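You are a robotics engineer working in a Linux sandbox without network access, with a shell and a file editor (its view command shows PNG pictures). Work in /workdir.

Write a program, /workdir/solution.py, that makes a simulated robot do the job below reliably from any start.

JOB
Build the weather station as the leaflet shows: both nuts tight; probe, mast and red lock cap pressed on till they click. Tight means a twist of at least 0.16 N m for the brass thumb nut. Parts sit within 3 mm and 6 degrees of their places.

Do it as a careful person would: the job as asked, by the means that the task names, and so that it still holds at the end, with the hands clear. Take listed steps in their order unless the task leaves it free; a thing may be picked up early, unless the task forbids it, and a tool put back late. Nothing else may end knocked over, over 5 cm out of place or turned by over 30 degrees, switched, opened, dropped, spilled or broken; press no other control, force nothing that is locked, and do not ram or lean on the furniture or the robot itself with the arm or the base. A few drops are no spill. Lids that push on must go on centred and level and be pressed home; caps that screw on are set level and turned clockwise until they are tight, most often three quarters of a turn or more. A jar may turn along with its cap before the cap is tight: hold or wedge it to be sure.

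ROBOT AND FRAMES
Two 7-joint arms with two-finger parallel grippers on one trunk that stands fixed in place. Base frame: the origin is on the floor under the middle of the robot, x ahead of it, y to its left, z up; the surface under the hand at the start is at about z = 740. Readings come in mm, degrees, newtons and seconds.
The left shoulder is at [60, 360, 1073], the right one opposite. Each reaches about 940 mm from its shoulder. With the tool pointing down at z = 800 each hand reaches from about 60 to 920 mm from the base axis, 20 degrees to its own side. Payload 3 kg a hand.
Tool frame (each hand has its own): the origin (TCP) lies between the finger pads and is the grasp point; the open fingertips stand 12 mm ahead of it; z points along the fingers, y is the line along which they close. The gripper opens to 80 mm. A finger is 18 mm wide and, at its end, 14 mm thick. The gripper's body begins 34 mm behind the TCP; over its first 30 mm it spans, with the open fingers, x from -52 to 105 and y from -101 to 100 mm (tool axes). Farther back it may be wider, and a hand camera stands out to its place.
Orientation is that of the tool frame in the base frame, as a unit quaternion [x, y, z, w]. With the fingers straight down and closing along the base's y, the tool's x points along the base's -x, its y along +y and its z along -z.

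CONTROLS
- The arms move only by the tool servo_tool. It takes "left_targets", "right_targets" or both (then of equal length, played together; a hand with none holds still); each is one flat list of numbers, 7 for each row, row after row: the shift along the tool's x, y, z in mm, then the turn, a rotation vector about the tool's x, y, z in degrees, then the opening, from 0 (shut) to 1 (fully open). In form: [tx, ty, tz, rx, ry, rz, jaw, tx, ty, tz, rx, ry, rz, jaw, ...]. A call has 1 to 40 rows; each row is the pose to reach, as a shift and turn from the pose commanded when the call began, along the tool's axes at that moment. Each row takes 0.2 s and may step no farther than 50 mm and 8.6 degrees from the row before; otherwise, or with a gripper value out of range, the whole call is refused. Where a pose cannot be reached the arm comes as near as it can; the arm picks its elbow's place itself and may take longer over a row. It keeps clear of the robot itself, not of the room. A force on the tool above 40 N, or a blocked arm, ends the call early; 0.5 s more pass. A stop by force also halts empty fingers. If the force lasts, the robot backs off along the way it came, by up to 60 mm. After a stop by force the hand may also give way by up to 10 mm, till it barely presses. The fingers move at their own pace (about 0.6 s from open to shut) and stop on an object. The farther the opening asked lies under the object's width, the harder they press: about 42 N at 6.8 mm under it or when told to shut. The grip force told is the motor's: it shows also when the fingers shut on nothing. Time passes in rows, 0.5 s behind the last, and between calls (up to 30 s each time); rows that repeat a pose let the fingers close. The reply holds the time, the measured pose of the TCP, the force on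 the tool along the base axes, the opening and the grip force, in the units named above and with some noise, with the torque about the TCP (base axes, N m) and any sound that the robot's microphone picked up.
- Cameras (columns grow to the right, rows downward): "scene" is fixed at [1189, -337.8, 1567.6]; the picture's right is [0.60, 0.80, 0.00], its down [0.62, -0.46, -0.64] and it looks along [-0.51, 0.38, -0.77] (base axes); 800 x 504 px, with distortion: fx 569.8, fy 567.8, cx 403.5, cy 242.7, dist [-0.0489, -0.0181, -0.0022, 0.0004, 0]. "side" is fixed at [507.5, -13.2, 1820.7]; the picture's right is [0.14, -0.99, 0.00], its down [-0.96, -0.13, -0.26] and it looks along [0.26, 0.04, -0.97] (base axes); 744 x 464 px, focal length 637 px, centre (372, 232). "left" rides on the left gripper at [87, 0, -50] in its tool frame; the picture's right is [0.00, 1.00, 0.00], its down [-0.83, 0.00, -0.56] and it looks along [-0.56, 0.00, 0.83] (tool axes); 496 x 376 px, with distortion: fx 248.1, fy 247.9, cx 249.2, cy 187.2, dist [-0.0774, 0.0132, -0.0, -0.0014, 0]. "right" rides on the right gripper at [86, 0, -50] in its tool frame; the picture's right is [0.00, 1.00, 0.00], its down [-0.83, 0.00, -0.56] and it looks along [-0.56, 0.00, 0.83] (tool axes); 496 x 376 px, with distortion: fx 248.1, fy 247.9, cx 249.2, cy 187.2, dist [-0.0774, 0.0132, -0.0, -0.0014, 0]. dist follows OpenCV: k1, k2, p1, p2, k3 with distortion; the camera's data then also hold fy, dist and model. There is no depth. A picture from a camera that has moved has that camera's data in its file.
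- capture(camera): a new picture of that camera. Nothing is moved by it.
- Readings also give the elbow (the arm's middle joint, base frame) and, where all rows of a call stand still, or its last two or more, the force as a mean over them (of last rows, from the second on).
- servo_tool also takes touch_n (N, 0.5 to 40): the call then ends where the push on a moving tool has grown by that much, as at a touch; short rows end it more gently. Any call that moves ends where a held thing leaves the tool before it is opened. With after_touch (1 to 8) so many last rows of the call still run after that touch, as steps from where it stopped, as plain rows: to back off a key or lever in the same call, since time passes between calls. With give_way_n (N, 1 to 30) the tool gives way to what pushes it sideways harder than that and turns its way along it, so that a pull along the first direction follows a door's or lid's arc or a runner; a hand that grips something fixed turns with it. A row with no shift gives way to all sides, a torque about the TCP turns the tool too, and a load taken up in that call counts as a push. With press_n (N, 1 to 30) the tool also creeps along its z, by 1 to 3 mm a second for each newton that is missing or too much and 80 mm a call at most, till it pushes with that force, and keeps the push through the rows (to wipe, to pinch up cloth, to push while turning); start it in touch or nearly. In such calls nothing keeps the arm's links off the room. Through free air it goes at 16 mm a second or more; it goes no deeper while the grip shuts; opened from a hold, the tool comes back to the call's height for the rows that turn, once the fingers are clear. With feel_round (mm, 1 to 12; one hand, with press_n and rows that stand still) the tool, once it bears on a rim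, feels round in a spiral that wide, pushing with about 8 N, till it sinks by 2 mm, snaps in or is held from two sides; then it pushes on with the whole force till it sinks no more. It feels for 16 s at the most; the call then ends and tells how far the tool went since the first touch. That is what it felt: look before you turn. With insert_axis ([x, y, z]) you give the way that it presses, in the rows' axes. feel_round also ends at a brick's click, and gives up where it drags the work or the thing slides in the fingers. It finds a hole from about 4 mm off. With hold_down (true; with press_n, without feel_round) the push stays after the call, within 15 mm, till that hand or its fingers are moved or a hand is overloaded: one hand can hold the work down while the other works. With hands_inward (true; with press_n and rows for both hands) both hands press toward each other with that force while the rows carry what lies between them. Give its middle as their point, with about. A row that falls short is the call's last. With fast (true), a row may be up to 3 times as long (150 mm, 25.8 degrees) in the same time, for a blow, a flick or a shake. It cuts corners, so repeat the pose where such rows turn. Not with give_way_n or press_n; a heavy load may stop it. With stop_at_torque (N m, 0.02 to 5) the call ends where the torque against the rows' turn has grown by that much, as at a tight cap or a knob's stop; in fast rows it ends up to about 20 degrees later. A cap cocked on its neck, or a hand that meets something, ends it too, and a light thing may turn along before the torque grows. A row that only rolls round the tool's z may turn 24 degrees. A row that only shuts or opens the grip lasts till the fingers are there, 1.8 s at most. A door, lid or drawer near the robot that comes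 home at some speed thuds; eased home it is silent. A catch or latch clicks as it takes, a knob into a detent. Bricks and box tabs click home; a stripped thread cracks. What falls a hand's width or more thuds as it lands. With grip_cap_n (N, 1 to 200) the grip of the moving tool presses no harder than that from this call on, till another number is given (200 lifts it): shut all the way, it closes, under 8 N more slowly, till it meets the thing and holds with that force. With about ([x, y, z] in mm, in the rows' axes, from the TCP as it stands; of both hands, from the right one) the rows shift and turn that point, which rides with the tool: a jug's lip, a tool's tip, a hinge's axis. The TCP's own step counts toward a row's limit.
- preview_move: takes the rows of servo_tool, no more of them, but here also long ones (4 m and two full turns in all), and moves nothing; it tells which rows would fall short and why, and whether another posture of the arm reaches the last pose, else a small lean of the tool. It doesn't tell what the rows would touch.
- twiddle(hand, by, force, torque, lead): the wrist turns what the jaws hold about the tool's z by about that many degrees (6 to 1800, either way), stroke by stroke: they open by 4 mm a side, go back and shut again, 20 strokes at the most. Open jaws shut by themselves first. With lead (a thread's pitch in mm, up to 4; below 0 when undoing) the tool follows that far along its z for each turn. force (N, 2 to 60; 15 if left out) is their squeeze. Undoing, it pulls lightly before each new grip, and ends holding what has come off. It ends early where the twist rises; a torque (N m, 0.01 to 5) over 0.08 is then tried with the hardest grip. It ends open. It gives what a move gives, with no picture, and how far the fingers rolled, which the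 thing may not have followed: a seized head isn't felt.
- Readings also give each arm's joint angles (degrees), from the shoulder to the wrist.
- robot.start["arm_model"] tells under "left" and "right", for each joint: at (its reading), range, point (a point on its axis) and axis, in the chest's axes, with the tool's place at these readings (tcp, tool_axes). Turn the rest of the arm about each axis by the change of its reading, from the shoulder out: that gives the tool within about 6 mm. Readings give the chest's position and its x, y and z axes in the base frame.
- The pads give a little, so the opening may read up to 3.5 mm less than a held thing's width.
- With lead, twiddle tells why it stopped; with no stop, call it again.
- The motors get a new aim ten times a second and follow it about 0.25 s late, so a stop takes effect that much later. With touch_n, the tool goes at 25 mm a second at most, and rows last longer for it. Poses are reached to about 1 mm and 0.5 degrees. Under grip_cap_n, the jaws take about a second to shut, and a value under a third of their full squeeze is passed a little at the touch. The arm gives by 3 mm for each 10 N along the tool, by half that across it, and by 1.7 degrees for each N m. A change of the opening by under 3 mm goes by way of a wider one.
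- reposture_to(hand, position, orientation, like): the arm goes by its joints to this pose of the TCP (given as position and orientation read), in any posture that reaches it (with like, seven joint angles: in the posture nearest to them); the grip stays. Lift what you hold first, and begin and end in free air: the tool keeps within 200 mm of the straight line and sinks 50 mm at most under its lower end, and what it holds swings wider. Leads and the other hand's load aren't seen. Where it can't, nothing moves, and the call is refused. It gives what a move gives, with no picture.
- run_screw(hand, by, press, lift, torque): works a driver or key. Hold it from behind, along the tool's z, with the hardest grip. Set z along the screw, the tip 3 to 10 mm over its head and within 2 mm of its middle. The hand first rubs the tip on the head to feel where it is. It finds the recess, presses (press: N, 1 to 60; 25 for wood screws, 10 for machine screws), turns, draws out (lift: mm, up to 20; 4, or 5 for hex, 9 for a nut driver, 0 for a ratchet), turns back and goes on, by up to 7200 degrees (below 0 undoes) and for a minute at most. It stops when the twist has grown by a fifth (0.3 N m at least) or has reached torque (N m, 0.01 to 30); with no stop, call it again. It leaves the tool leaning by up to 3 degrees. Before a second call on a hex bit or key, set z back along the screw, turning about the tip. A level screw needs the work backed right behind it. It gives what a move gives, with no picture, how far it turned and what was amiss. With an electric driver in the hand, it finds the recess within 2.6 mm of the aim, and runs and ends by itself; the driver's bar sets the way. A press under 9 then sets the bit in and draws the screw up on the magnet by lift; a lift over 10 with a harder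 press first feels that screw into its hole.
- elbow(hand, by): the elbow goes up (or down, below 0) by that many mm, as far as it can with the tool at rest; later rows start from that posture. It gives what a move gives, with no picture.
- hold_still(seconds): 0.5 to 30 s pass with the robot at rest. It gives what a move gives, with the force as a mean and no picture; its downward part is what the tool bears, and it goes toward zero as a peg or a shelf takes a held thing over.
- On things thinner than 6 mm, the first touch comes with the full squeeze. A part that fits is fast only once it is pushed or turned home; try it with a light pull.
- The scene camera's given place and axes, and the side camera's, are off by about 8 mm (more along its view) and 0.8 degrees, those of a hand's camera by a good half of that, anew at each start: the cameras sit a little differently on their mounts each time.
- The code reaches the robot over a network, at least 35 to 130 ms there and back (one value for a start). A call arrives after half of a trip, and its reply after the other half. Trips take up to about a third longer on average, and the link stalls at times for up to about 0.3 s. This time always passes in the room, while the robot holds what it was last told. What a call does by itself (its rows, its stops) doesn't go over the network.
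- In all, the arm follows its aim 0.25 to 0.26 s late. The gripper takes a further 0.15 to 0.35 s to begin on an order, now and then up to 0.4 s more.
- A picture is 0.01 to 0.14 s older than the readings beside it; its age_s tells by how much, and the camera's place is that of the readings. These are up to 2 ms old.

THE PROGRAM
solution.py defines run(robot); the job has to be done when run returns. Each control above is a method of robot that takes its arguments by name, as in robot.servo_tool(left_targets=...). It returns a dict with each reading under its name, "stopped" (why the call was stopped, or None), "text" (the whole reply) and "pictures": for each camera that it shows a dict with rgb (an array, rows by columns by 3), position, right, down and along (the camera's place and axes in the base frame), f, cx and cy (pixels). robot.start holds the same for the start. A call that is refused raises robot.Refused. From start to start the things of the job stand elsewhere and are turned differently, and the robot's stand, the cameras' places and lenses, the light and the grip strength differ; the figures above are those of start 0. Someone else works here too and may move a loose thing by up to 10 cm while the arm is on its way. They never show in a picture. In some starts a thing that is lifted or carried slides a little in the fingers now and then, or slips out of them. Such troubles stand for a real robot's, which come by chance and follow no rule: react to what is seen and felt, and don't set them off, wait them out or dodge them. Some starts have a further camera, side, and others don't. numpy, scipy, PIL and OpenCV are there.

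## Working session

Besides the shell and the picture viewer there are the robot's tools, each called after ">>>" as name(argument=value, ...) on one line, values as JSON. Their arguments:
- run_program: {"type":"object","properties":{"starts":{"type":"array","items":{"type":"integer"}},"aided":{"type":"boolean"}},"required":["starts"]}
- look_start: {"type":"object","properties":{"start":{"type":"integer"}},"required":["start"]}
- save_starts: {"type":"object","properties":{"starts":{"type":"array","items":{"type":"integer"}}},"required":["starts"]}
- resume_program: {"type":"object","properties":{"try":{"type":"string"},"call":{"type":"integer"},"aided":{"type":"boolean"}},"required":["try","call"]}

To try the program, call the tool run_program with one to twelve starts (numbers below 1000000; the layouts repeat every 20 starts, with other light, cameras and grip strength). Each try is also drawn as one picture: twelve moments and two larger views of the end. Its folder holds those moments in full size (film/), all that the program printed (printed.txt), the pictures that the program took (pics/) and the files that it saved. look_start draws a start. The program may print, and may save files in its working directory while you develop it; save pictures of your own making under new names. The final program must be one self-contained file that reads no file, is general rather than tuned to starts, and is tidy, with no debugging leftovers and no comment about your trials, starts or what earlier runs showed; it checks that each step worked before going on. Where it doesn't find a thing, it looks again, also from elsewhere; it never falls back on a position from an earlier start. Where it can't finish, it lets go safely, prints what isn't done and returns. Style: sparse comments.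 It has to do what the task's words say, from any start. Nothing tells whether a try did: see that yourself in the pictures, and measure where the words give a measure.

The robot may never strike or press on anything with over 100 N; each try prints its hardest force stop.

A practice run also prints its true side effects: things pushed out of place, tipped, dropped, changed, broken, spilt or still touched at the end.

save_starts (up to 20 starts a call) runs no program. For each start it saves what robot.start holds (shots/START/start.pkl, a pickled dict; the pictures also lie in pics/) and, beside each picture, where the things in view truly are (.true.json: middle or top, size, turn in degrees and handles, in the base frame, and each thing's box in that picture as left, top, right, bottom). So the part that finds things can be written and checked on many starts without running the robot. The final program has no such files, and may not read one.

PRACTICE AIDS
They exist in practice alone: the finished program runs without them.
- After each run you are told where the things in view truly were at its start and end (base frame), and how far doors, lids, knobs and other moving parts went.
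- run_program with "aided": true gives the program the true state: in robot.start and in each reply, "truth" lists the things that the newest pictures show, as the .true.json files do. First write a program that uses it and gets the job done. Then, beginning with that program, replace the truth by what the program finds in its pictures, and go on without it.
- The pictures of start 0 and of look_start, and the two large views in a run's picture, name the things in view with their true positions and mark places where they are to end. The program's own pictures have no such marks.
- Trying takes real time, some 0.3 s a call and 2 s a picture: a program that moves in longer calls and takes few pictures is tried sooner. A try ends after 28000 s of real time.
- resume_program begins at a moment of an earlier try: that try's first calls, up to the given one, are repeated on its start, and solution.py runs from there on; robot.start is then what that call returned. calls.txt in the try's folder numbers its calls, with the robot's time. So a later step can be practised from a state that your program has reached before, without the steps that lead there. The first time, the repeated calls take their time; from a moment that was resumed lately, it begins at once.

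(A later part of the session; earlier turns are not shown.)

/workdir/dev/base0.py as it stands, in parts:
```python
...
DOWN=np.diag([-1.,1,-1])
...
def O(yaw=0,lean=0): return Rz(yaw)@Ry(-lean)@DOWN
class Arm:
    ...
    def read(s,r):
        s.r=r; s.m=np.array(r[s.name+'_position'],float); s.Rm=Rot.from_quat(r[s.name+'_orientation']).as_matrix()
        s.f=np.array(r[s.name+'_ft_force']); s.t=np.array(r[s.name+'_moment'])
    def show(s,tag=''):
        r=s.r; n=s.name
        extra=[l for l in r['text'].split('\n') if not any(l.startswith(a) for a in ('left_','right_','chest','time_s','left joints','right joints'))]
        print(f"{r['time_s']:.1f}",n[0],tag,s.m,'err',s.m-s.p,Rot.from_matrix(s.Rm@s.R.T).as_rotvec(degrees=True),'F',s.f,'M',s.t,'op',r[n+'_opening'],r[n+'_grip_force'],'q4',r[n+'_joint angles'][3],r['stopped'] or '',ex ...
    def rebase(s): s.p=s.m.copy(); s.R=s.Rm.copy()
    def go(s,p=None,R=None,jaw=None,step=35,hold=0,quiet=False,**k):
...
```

View /tmp/a.png

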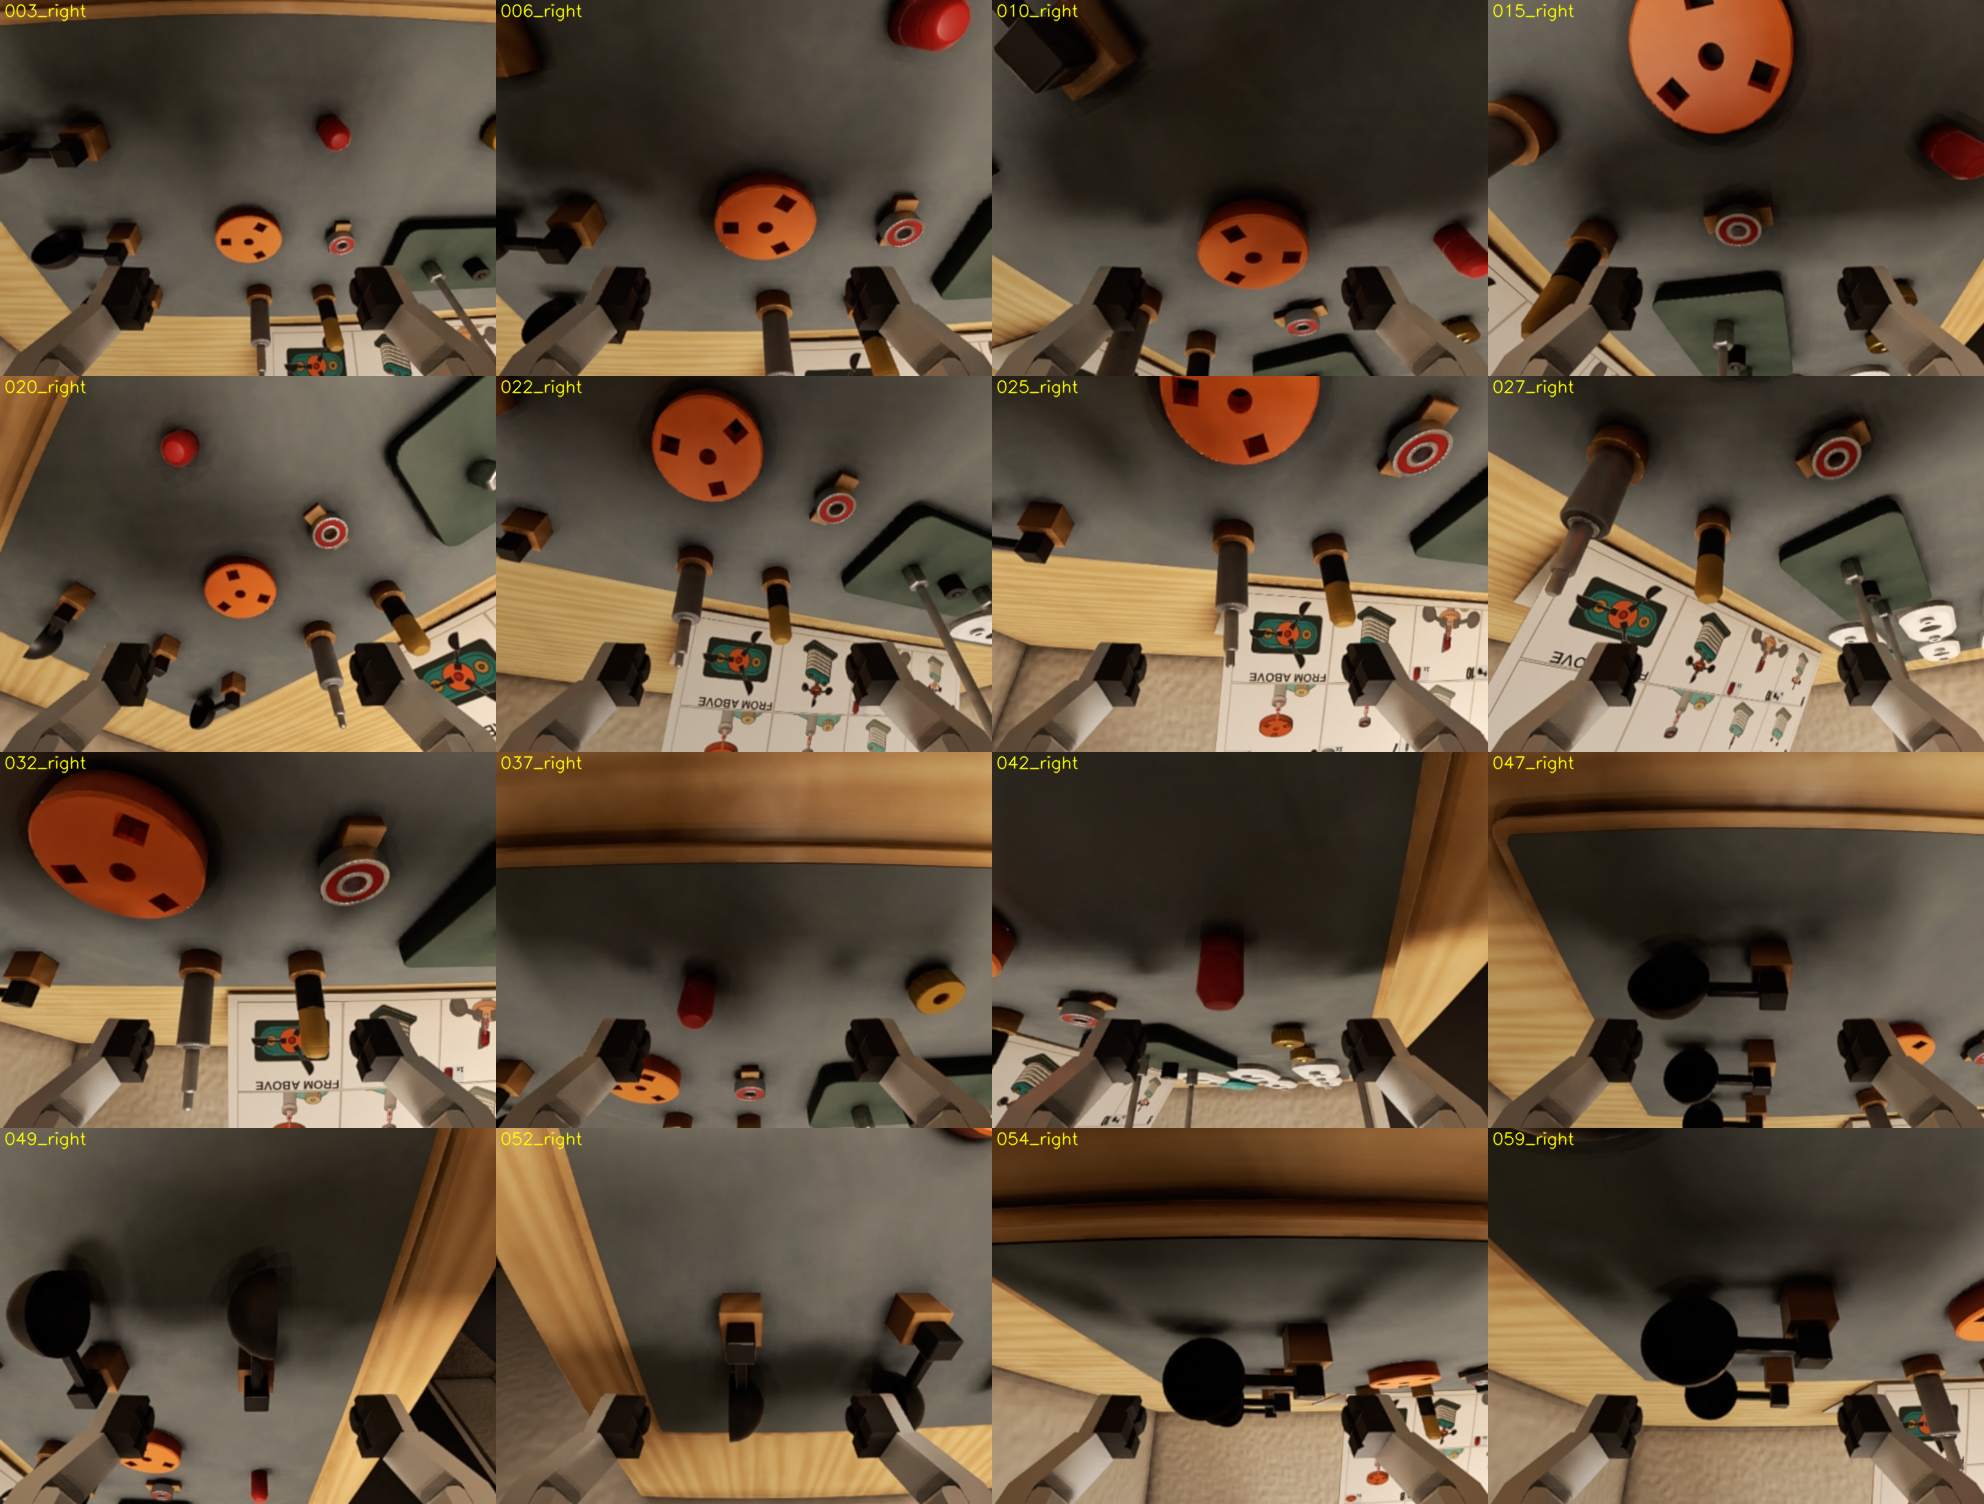

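View /tmp/b.png

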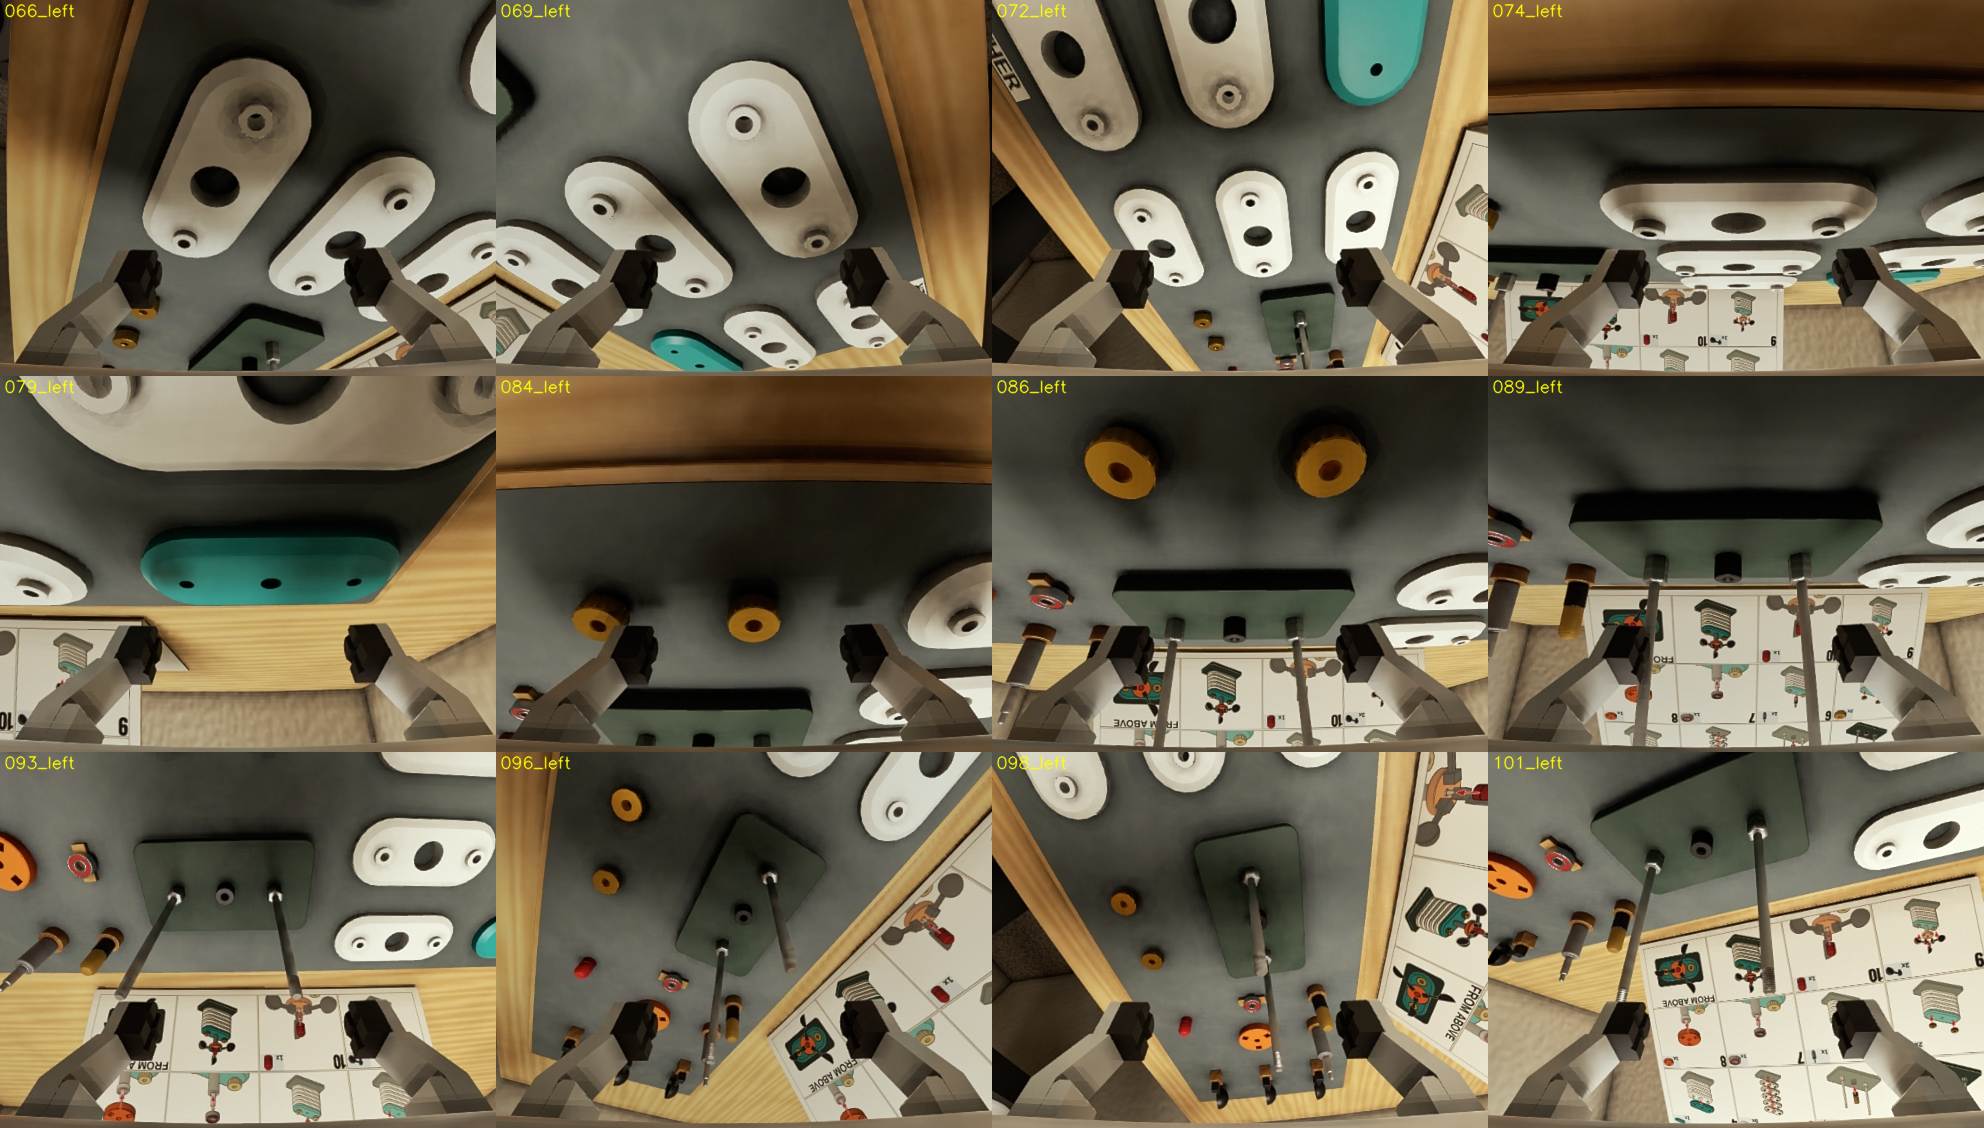

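```bash
cd /workdir; cat > dev/meas.py <<'E'
import json,glob,cv2,numpy as np,sys,pickle
from scipy.spatial.transform import Rotation as Rot
from scipy.ndimage import map_coordinates
np.set_printoptions(precision=2,suppress=True,linewidth=200)
def load(f):
    d=json.load(open(f[:-4]+'.json')); d['rgb']=cv2.imread(f)[...,::-1].copy(); d['file']=f
    d['R0']=Rot.from_matrix(np.array([d['right'],d['down'],d['along']]).T).as_matrix(); d['C0']=np.array(d['position'],float)
    d['hand']='left' if 'left' in f else 'right'
    d['im']=cv2.GaussianBlur(d['rgb'].astype(np.float32),(0,0),0.6)
    return d
def pose(v,fix): return v['C0']+v['R0']@fix[:3], v['R0']@Rot.from_rotvec(fix[3:6],degrees=True).as_matrix()
def proj(v,fix,P):
    C,R=pose(v,fix); q=(P-C)@R; z=np.maximum(q[...,2],1); x=q[...,0]/z; y=q[...,1]/z
    k1,k2,p1,p2,k3=v['dist']; r2=np.minimum(x*x+y*y,3)
    e=fix[6:] if len(fix)>6 else np.zeros(4)
    k1=k1+e[3]*0.01
    g=1+k1*r2+k2*r2*r2
    return np.stack([(v['f']+e[0])*(x*g+2*p1*x*y+p2*(r2+2*x*x))+v['cx']+e[1],(v['fy']+e[0])*(y*g+p1*(r2+2*y*y)+2*p2*x*y)+v['cy']+e[2]],-1)
def ray(v,fix,u,w):
    e=fix[6:] if len(fix)>6 else np.zeros(4)
    K=np.array([[v['f']+e[0],0,v['cx']+e[1]],[0,v['fy']+e[0],v['cy']+e[2]],[0,0,1.]]); D=np.array(v['dist'],float); D[0]+=e[3]*0.01
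    n=cv2.undistortPointsIter(np.array([[[u,w]]],float),K,D,None,None,(3,30,1e-6))[0,0]
    C,R=pose(v,fix); d=R@[n[0],n[1],1]; return C,d/np.linalg.norm(d)
def ring(x,y,z,r,n=32):
    a=np.arange(n)*2*np.pi/n; c,s=np.cos(a),np.sin(a)
    return np.c_[x+r*c,y+r*s,np.full(n,z)],np.c_[-s,c,0*a]
def poly(pts,z,k=4):
    pts=np.array(pts,float); nx=np.roll(pts,-1,0); t=(np.arange(k)+1)/(k+1)
    P=(pts[:,None]+(nx-pts)[:,None]*t[None,:,None]).reshape(-1,2); T=np.repeat(nx-pts,k,0); T/=np.linalg.norm(T,axis=1)[:,None]
    return np.c_[P,np.full(len(P),z)],np.c_[T,np.zeros(len(P))]
def rrect(L,W,r,z):
    P=[];T=[]
    for q,(sx,sy) in enumerate([(1,1),(-1,1),(-1,-1),(1,-1)]):
        a=(q+(np.arange(6)+.5)/6)*np.pi/2
        P.append(np.c_[sx*(L/2-r)+r*np.cos(a),sy*(W/2-r)+r*np.sin(a)]);T.append(np.c_[-np.sin(a),np.cos(a)])
    t=np.linspace(-.9,.9,12)
    for s in (1,-1):
        P.append(np.c_[t*(L/2-r),0*t+s*W/2]);T.append(np.c_[0*t-s,0*t])
        P.append(np.c_[0*t[::2]+s*L/2,t[::2]*(W/2-r)]);T.append(np.c_[0*t[::2],0*t[::2]+s])
    P=np.vstack(P);T=np.vstack(T)
    return np.c_[P,np.full(len(P),z)],np.c_[T,np.zeros(len(P))]
def sides(x,y,z0,z1,r,cam,n=8):
    d=np.array([cam[0]-x,cam[1]-y]); D=np.linalg.norm(d); a0=np.arctan2(d[1],d[0]); h=np.arccos(min(1,r/D))
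    z=np.linspace(z0,z1,n)
    P=np.vstack([np.c_[0*z+x+r*np.cos(a0+s*h),0*z+y+r*np.sin(a0+s*h),z] for s in (1,-1)])
    return P,np.tile([0,0,1.],(2*n,1))
def far(c,cam,sign=1):
    P,T=c; N=np.c_[T[:,1],-T[:,0],0*T[:,0]]; d=cam-P; d/=np.linalg.norm(d,axis=1)[:,None]
    return P,T,sign*(N*d).sum(1)<-0.05
def Rz(a): return Rot.from_euler('z',a,degrees=True).as_matrix()
def search(v,uv,n,R):
    s=np.arange(-R-1,R+1.01,0.5); p=uv[:,None]+n[:,None]*s[None,:,None]
    im=cv2.remap(v['im'],p[...,0].astype(np.float32),p[...,1].astype(np.float32),cv2.INTER_CUBIC)
    g=np.linalg.norm(im[:,2:]-im[:,:-2],axis=2); s=s[1:-1]
    pk=np.zeros_like(g); pk[:,1:-1]=g[:,1:-1]*((g[:,1:-1]>=g[:,2:])&(g[:,1:-1]>g[:,:-2]))
    i=np.clip(np.argmax(pk*np.exp(-.5*(s/R)**2),1),1,len(s)-2); k=np.arange(len(i))
    a,b,c=g[k,i-1],g[k,i],g[k,i+1]
    return s[i]+0.25*(a-c)/np.minimum(a-2*b+c,-1e-6),pk[k,i]
def inview(uv):
    u,w=uv[:,0],uv[:,1]
    return (u>5)&(u<490)&(w>5)&(w<360)&~((w>240)&(np.abs(u-249)>75))
def solve(views,objs,X,free,radii=(8,8,5,3,2,2,1.5),model=None):
    def fixof(X,v): return np.array([X[v['hand']+str(i)] for i in range(10)])
    def pts(X,v,o,cam=None):
        R=Rz(X[o+'.a']); t=np.array([X[o+'.x'],X[o+'.y'],X[o+'.z']]); cam=R.T@(pose(v,fixof(X,v))[0]-t)
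        cs=model(o.rstrip('0123456789'),X,cam)
        return np.vstack([c[0] for c in cs])@R.T+t,np.vstack([c[1] for c in cs])@R.T,np.concatenate([c[2] if len(c)>2 else np.ones(len(c[0]),bool) for c in cs])
    for rad in radii:
        obs=[]
        for v in views:
            for o in objs:
                P,T,ok=pts(X,v,o); fx=fixof(X,v); uv=proj(v,fx,P); t=proj(v,fx,P+.05*T)-uv; n=np.c_[t[:,1],-t[:,0]]; n/=np.linalg.norm(n,axis=1)[:,None]+1e-9
                C,R=pose(v,fx); q=(P-C)@R
                ok=ok&inview(uv)&(q[:,2]>20)&(np.linalg.norm(q,axis=1)<260)&(np.hypot(q[:,0],q[:,1])<1.5*q[:,2])
                if ok.sum()<8: continue
                d,g=search(v,uv,n,rad); ok&=g>4
                obs.append((v,o,ok,uv+n*d[:,None],n))
        def res(X,only=None):
            return [((proj(v,fixof(X,v),pts(X,v,o)[0])-m)*n).sum(1)[ok] if only is None or '.' not in only or only.split('.')[0]==o else np.zeros(ok.sum()) for v,o,ok,m,n in obs]
        r=np.concatenate(res(X)); J=[]
        for k in free:
            Y=dict(X); Y[k]+=0.01; J.append((np.concatenate(res(Y,k))-np.concatenate(res(X,k)))/0.01 if '.' in k else (np.concatenate(res(Y))-r)/0.01)
        J=np.array(J).T; dx=np.zeros(len(free))
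        for _ in range(8):
            w=1/(1+((r+J@dx)/(rad/4))**2); dx=-np.linalg.solve(J.T@(J*w[:,None])+1e-2*np.eye(len(free)),J.T@(w*r))
        for k,d in zip(free,dx): X[k]+=d
    print('n',len(r),'median',np.median(np.abs(r+J@dx)))
    return obs,pts,fixof
def draw(v,fix,P,out=None,sc=4,box=None,pad=15):
    uv=proj(v,fix,P)
    if box is None:
        lo=np.maximum(uv.min(0)-pad,0).astype(int); hi=np.minimum(uv.max(0)+pad,[496,376]).astype(int); box=[*lo,*hi]
    im=cv2.resize(v['rgb'][box[1]:box[3],box[0]:box[2],::-1],None,fx=sc,fy=sc,interpolation=cv2.INTER_CUBIC)
    im=(255*(im/255.)**0.6).astype(np.uint8)
    for p in (uv-box[:2]+.5)*sc-.5: cv2.circle(im,tuple(np.round(p*16).astype(int).tolist()),20,(0,255,0),-1,cv2.LINE_AA,4)
    return im
def sheet(ims,out,W=1600):
    x=y=h=0; pos=[]
    for i in ims:
        if x+i.shape[1]>W: x=0;y+=h+2;h=0
        pos.append((x,y)); x+=i.shape[1]+2; h=max(h,i.shape[0])
    o=np.zeros((y+h,max(p[0]+i.shape[1] for p,i in zip(pos,ims)),3),np.uint8)
    for (x,y),i in zip(pos,ims): o[y:y+i.shape[0],x:x+i.shape[1]]=i
    cv2.imwrite(out,o)
E
cat > dev/m1.py <<'E'
from meas import *
V=[load(f) for f in sorted(glob.glob('../runs/005_start0/pics/*.png')) if 'left' in f or 'right' in f]
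byn={v['file'].split('/')[-1][:-4]:v for v in V}
from scipy.optimize import least_squares
def rough(obs):
    def r(f): return np.concatenate([proj(byn[n],f,np.array(P,float))-uv for n,P,uv in obs]+[f[3:]*1])
    s=least_squares(r,np.zeros(6)); print(s.x,np.abs(s.fun).max()); return s.x
hub=[761,-161,761]; br=[765,-86,762]
fr=rough([('003_right',hub,[249,242]),('003_right',br,[342,244]),('006_right',hub,[269,228]),('006_right',br,[408,232]),('010_right',hub,[261,257]),('015_right',hub,[223,56]),('015_right',br,[250,229]),('020_right',hub,[240,218]),('020_right',br,[330,157]),('032_right',hub,[122,120]),('032_right',br,[355,132])])
n1=[669,73,762];n2=[669,3,762]
fl=rough([('084_left',n1,[257,250]),('086_left',n1,[336,94]),('086_left',n2,[128,96]),('096_left',n1,[131,53]),('096_left',n2,[110,130]),('098_left',n1,[132,152]),('098_left',n2,[161,209]),('066_left',[668,213,761],[215,187]),('069_left',[668,213,761],[290,187])])
X={}
for h,f in (('left',fl),('right',fr)):
    for i in range(10): X[h+str(i)]=f[i] if i<6 else 0.
pos=dict(hub=(761,-161),bearing=(765,-86),nut1=(669,73),nut2=(669,3),plate1=(668,213),plate2=(758,214),plate3=(848,214),plate4=(667,378),plate5=(757,379),roof=(847,379),foot=(789,39))
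for o,p in pos.items(): X.update({o+'.x':p[0],o+'.y':p[1],o+'.z':749.,o+'.a':-89.7})
X['bearing.z']=755.
X.update(hubR=26,hubH=12,hubr=4.3,sqR=18,sq=4.3,nutR=11.3,nutH=13,nutr=3.5,span=42,pr=3.7,pH=17,pbig=12,pz=12,ptop=6,rr=3.7,rc=4.5,rH=12,bR=11,bH=7,br=4,bs1=9.3,bs2=6,footH=12,footr=10,sockR=8,sockr=3,sockH=24,fL=150,fW=85,pL=130,pW=58,rodr=3)
def model(k,X,cam):
    if k=='hub':
        cs=[far(ring(0,0,X['hubH'],X['hubR']),cam),ring(0,0,X['hubH'],X['hubr'],16)]
        for a in (0,120,240):
            P,T=poly([[X['sqR']+X['sq']*i,X['sq']*j] for i,j in ((1,1),(-1,1),(-1,-1),(1,-1))],X['hubH'],3); cs.append((P@Rz(a).T,T@Rz(a).T))
        return cs
    if k=='nut': return [ring(0,0,X['nutH'],X['nutR']),ring(0,0,X['nutH'],X['nutr'],16)]
    if k=='bearing': return [ring(0,0,X['bH'],X['bs1'],24),ring(0,0,X['bH'],X['bs2'],16)]
    if k=='plate': return [ring(s*X['span'],0,X['pH'],X['pr'],16) for s in (1,-1)]+[ring(0,0,X['pz'],X['pbig']),far(rrect(X['pL'],X['pW'],28.9,X['ptop']),cam)]
    if k=='roof': return [ring(s*X['span'],0,X['rH'],X['rr'],16) for s in (1,-1)]+[ring(0,0,X['rH'],X['rc'],16)]
    if k=='foot': return [rrect(X['fL'],X['fW'],X['footr'],X['footH']),ring(0,0,X['sockH'],X['sockR'],16)]+[sides(s*X['span'],0,35,120,X['rodr'],cam) for s in (1,-1)]
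free=[h+str(i) for h in ('left','right') for i in range(6)]+[o+'.'+c for o in pos for c in ('xy' if o[:3] in ('nut','bea') else 'xya')]
obs,pts,fixof=solve(V,pos,X,free,(5,4),model)
free+=[k for k in X if '.' not in k and not k[-1].isdigit() or k in ('bs1','bs2')]
obs,pts,fixof=solve(V,pos,X,free,(4,4,3,2,2,1.5),model)
print({k:round(float(v),2) for k,v in X.items()})
pickle.dump(X,open('X.pkl','wb'))
ims=[]
for n,o in (('032_right','hub'),('032_right','bearing'),('086_left','nut1'),('066_left','plate1'),('079_left','roof'),('093_left','foot')):
    v=byn[n]; P,T,ok=pts(X,v,o); ims.append(draw(v,fixof(X,v),P[ok],sc=3))
sheet(ims,'/tmp/a.png')
E
cd dev; time python3 m1.py
```

```text
[-3.37 -0.7   5.04 -0.68  0.77  0.29] 1.500249678131297
[-0.68  7.56 -4.47  0.01 -0.25  0.61] 1.654566784983274
n 3588 median 0.6184134121986162
n 3543 median 0.2367222406087517
{'left0': -1.79, 'left1': 7.18, 'left2': -4.51, 'left3': -0.01, 'left4': 0.16, 'left5': 0.38, 'left6': 0.0, 'left7': 0.0, 'left8': 0.0, 'left9': 0.0, 'right0': -1.77, 'right1': -0.63, 'right2': 4.29, 'right3': -0.49, 'right4': 0.22, 'right5': -0.02, 'right6': 0.0, 'right7': 0.0, 'right8': 0.0, 'right9': 0.0, 'hub.x': 759.99, 'hub.y': -160.94, 'hub.z': 749.0, 'hub.a': -89.61, 'bearing.x': 764.47, 'bearing.y': -85.76, 'bearing.z': 755.0, 'bearing.a': -89.7, 'nut1.x': 668.42, 'nut1.y': 72.62, 'nut1.z': 749.0, 'nut1.a': -89.7, 'nut2.x': 668.86, 'nut2.y': 2.79, 'nut2.z': 749.0, 'nut2.a': -89.7, 'plate1.x': 667.42, 'plate1.y': 212.58, 'plate1.z': 749.0, 'plate1.a': -89.6, 'plate2.x': 757.3, 'plate2.y': 213.1, 'plate2.z': 749.0, 'plate2.a': -89.73, 'plate3.x': 847.25, 'plate3.y': 213.79, 'plate3.z': 749.0, 'plate3.a': -89.66, 'plate4.x': 666.13, 'plate4.y': 377.57, 'plate4.z': 749.0, 'plate4.a': -89.64, 'plate5.x': 756.27,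 'plate5.y': 378.08, 'plate5.z': 749.0, 'plate5.a': -89.71, 'roof.x': 846.34, 'roof.y': 378.76, 'roof.z': 749.0, 'roof.a': -89.63, 'foot.x': 788.52, 'foot.y': 38.5, 'foot.z': 749.0, 'foot.a': -89.66, 'hubR': 25.46, 'hubH': 12.3, 'hubr': 4.0, 'sqR': 17.79, 'sq': 4.05, 'nutR': 11.06, 'nutH': 13.39, 'nutr': 3.89, 'span': 41.99, 'pr': 3.62, 'pH': 17.13, 'pbig': 12.78, 'pz': 12.21, 'ptop': 7.7, 'rr': 3.61, 'rc': 5.08, 'rH': 12.08, 'bR': 11.0, 'bH': 7.13, 'br': 4.0, 'bs1': 9.34, 'bs2': 5.81, 'footH': 14.02, 'footr': 9.68, 'sockR': 8.18, 'sockr': 3.0, 'sockH': 22.16, 'fL': 148.5, 'fW': 84.42, 'pL': 129.34, 'pW': 57.99, 'rodr': 2.9}
real	0m42.597s
user	0m41.075s
sys	0m0.606s
```

View /tmp/a.png

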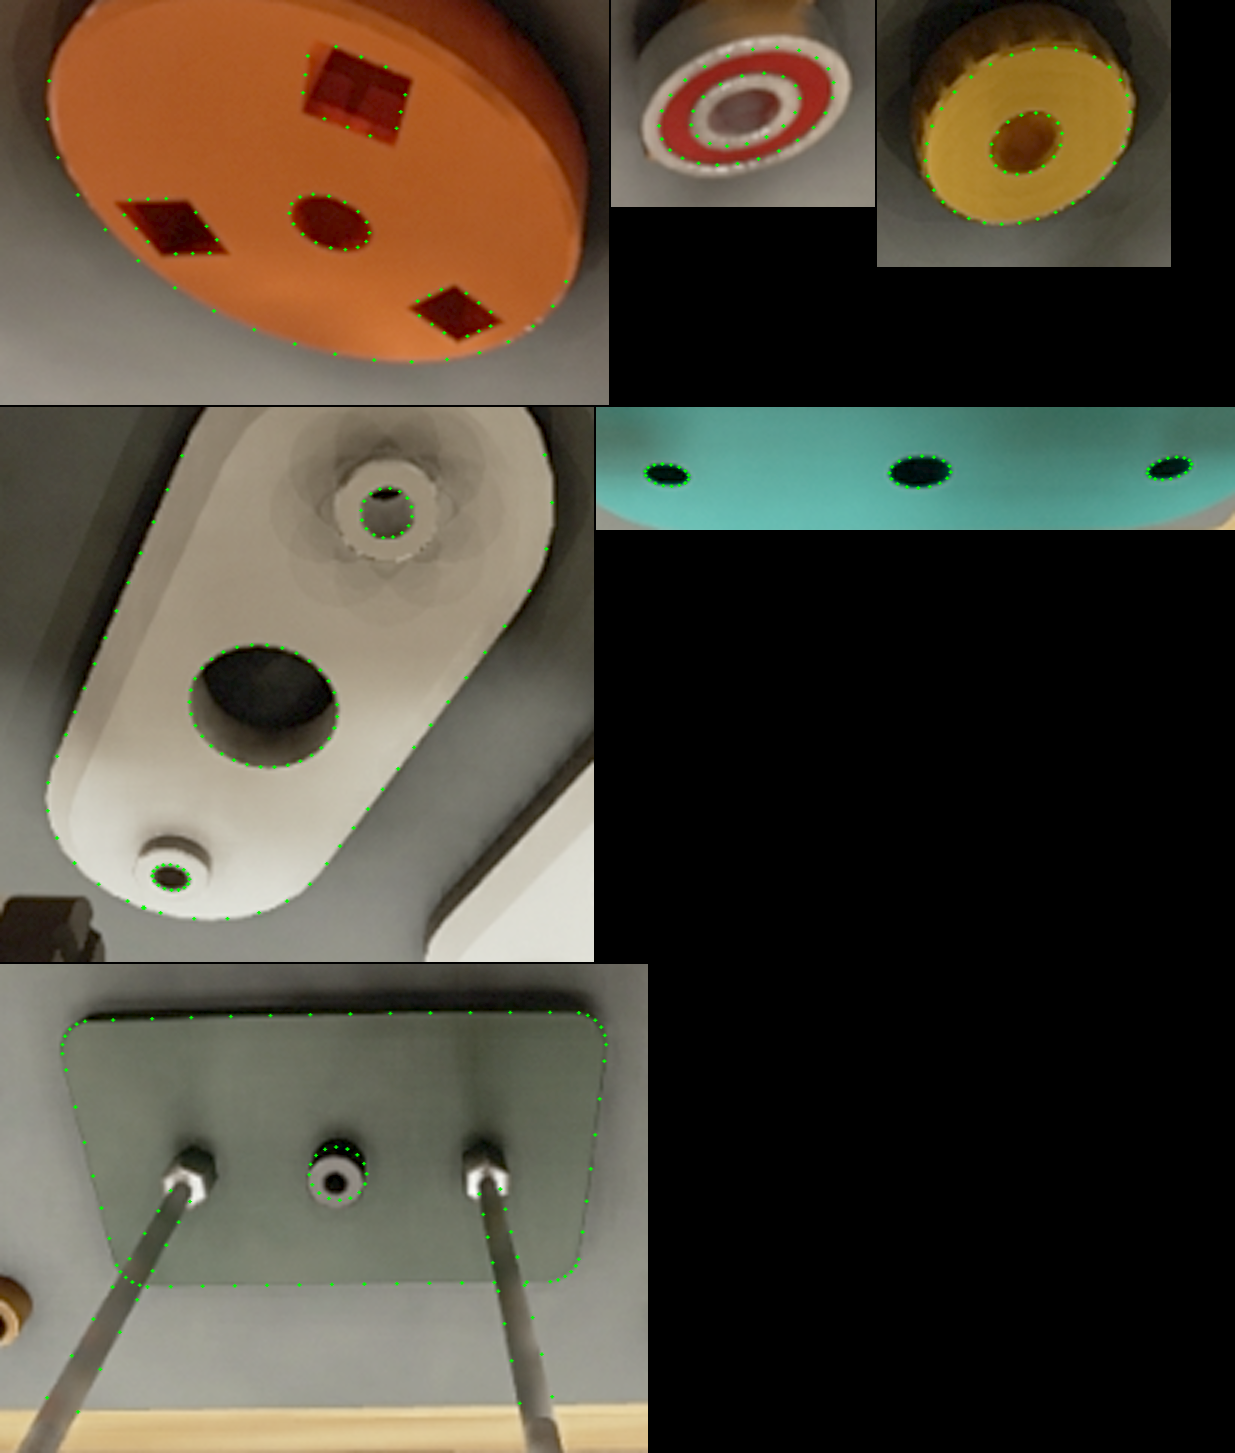

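```bash
cd /workdir/dev; cat >> m1.py <<'E'
X2=dict(X)
solve(V,pos,X2,free+[h+str(i) for h in ('left','right') for i in range(6,10)],(2,1.5,1.5),model)
print({k:round(float(v),2) for k,v in X2.items() if k[:4] in ('left','righ','foot','hub.')})
E
python3 m1.py | tail -2
cat >> meas.py <<'E'
def profile(v,fix,c,z0,z1,w,sc=9,dirn=None,w0=None):
    C,R=pose(v,fix); d=np.array([c[0]-C[0],c[1]-C[1],0]); d/=np.linalg.norm(d); e=np.cross(d,[0,0,1]) if dirn is None else np.array(dirn,float)
    w0=-w if w0 is None else w0
    us=np.arange(w0,w,1/sc); zs=np.arange(z1,z0,-1/sc)
    P=np.array([c[0],c[1],0])+us[None,:,None]*e+zs[:,None,None]*np.array([0,0,1.])
    uv=proj(v,fix,P).astype(np.float32); im=cv2.remap(v['rgb'][...,::-1].copy(),uv[...,0],uv[...,1],cv2.INTER_CUBIC)
    im=(255*(im/255.)**0.5).astype(np.uint8)
    for z in range(int(np.ceil(z0)),int(z1)):
        y=int(round((z1-z)*sc)); cv2.line(im,(0,y),(12 if z%5==0 else 5,y),(0,255,255),1)
        if z%5==0:
            cv2.putText(im,str(z),(14,y+4),0,.35,(0,255,255),1)
            for u in range(int(np.ceil(w0)),int(w)): cv2.circle(im,(int(round((u-w0)*sc)),y),2 if u%5==0 else 1,(0,255,0) if u else (0,0,255),-1)
    print('view angle from vertical',np.degrees(np.arctan2(np.hypot(c[0]-C[0],c[1]-C[1]),C[2]-(z0+z1)/2)).round(1))
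    return im
def tri(rs):
    A=sum(np.eye(3)-np.outer(d,d) for o,d in rs); b=sum((np.eye(3)-np.outer(d,d))@o for o,d in rs)
    return np.linalg.solve(A,b)
E
cat > m2.py <<'E'
from meas import *
X=pickle.load(open('X.pkl','rb')); F={h:np.array([X[h+str(i)] for i in range(10)]) for h in ('left','right')}
def V(n): return load('../runs/005_start0/pics/'+n+'.png')
fr,fl=F['right'],F['left']
print(tri([ray(V('037_right'),fr,199,266),ray(V('020_right'),fr,180,72),ray(V('003_right'),fr,337,138)]))
ims=[profile(V('032_right'),fr,(844.5,-85.9),745,840,16),profile(V('032_right'),fr,(844.9,-150.9),745,840,16),profile(V('042_right'),fr,(669.5,-86.9),745,785,16),profile(V('089_left'),fl,(788.5,38.5),755,795,16),profile(V('089_left'),fl,(788.3,80.5),755,795,16),profile(V('101_left'),fl,(788.3,80.5),855,895,12),profile(V('084_left'),fl,(668.4,72.6),740,775,16),profile(V('059_right'),fr,(848.5,-278),745,800,20,dirn=[0,1,0],w0=-65),profile(V('054_right'),fr,(678.5,-278),745,800,20,dirn=[0,1,0],w0=-65)]
sheet(ims[:2]+[np.vstack([ims[2],ims[3]]),np.vstack([ims[4],ims[6]]),ims[5]]+ims[7:],'/tmp/a.png')
E
python3 m2.py
```

```text
n 3540 median 0.2153819622645704
{'left0': -2.0, 'left1': 7.17, 'left2': -4.43, 'left3': -0.18, 'left4': 0.03, 'left5': 0.39, 'left6': 0.02, 'left7': -0.97, 'left8': 0.77, 'left9': -0.07, 'right0': -1.92, 'right1': -0.91, 'right2': 4.14, 'right3': -0.23, 'right4': -0.2, 'right5': -0.02, 'right6': 0.57, 'right7': -2.14, 'right8': -1.63, 'right9': -0.22, 'hub.x': 759.89, 'hub.y': -160.99, 'hub.z': 749.0, 'hub.a': -89.56, 'foot.x': 788.61, 'foot.y': 38.49, 'foot.z': 749.0, 'foot.a': -89.66, 'footH': 13.95, 'footr': 9.4}
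[ 670.12 -110.69  769.72]
view angle from vertical 79.8
view angle from vertical 79.7
view angle from vertical 69.9
view angle from vertical 71.9
view angle from vertical 72.4
view angle from vertical 65.7
view angle from vertical 46.6
view angle from vertical 77.3
view angle from vertical 79.3
```

View /tmp/a.png

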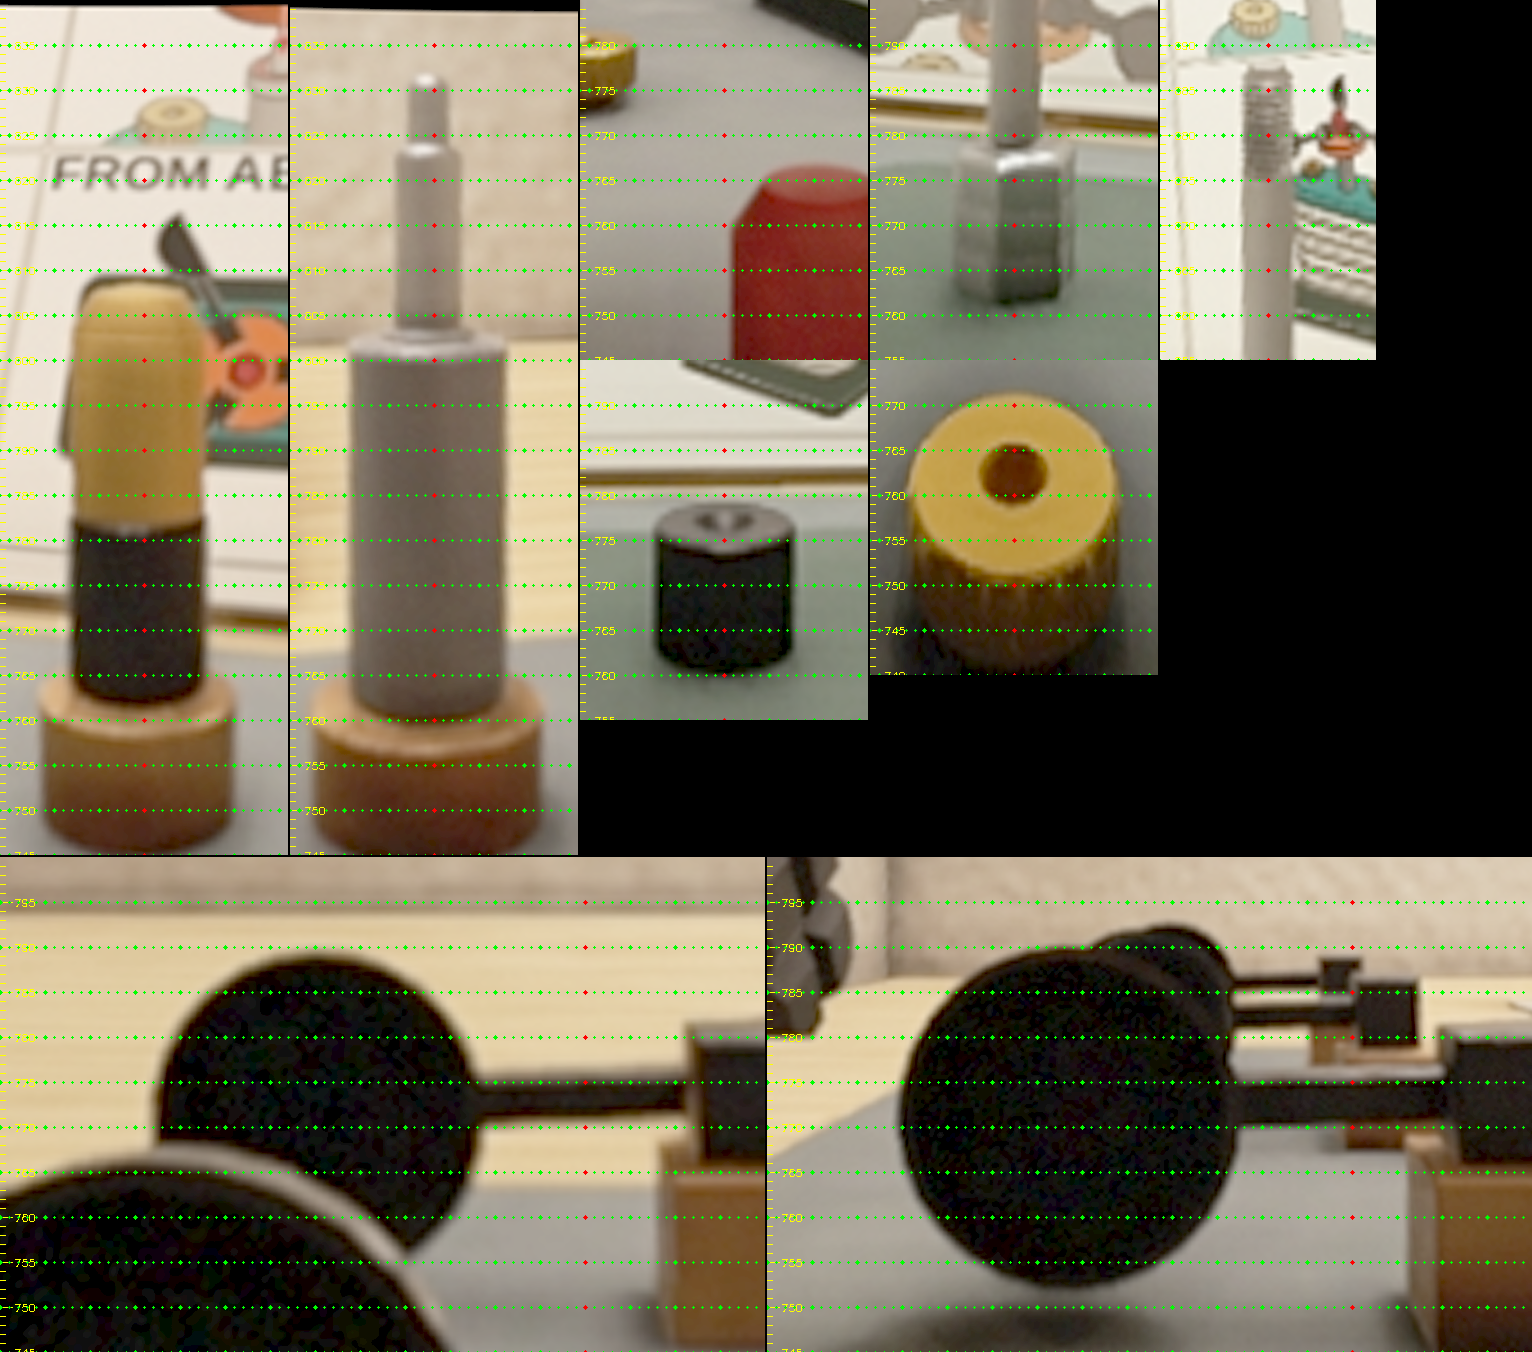

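```bash
cd /workdir; cat >> dev/base0.py <<'E'
    def fine(s,p,tol=0.35,n=6):
        p=np.array(p,float)
        for i in range(n):
            e=p-s.m
            if np.hypot(e[0],e[1])<tol and abs(e[2])<1.5: break
            s.go(s.p+e*[1,1,0.5],quiet=True,hold=1)
        s.show(f'fine{i} {s.m-p}')
    def feel(s,rad,f,rows=5):
        r=s.robot.servo_tool(**{s.name+'_targets':[0,0,0,0,0,0,s.jaw]*rows},press_n=f,feel_round=rad,insert_axis=[float(x) for x in s.R.T@[0,0,-1]])
        s.read(r); s.show('feel'); s.rebase()
    def press(s,f,rows=10):
        r=s.robot.servo_tool(**{s.name+'_targets':[0,0,0,0,0,0,s.jaw]*rows},press_n=f,insert_axis=[float(x) for x in s.R.T@[0,0,-1]])
        s.read(r); s.show('press'); s.rebase()
    def pic(s): return s.robot.capture(camera=s.name)
def kit(x,y,z): return np.array([788.7,38.7,0])+Rz(0.35)@[x,y,z]
Z=np.array([0,0,1.])
E
cat > dev/exp4.py <<'E'
def run(robot):
    L=Arm(robot,'left'); R=Arm(robot,'right')
    rod=kit(0,42,866)
    L.go(rod+45*Z,DOWN,jaw=0.35); L.go(rod); L.fine(rod); L.go(None,jaw=0)
    L.go(L.p+12*Z,step=4); L.go(L.p+[-30,20,0],step=10); L.go(L.p-12*Z,step=3); L.go(None,jaw=0.35); L.go(L.p+45*Z)
    L.go([750,60,915],O(0),jaw=1,hold=3); L.pic()
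    L.go([745,70,915],O(-70),hold=3); L.pic()
    L.go([600,300,950],O(-70))
    Q=O(7,38); g=kit(55,-125,802)-Rz(7)@[4,0,0]
    R.go([700,-140,930],Q,jaw=0.4); R.go(g+95*Z); R.go(g+25*Z,hold=2); R.pic(); R.go(g,step=10); R.fine(g); R.pic(); R.go(None,jaw=0); R.pic()
    R.go(R.p+25*Z,step=5); R.pic(); R.go(g+110*Z,hold=2); R.pic()
    robot.capture(camera='scene')
E
cat dev/base0.py dev/exp4.py > solution.py; cat > show.sh <<'E'
#!/bin/bash
d=$(ls -d /workdir/runs/* | tail -1); echo $d; cut -c1-${1:-260} $d/printed.txt
E
chmod +x show.sh
```

```text
(no output)
```

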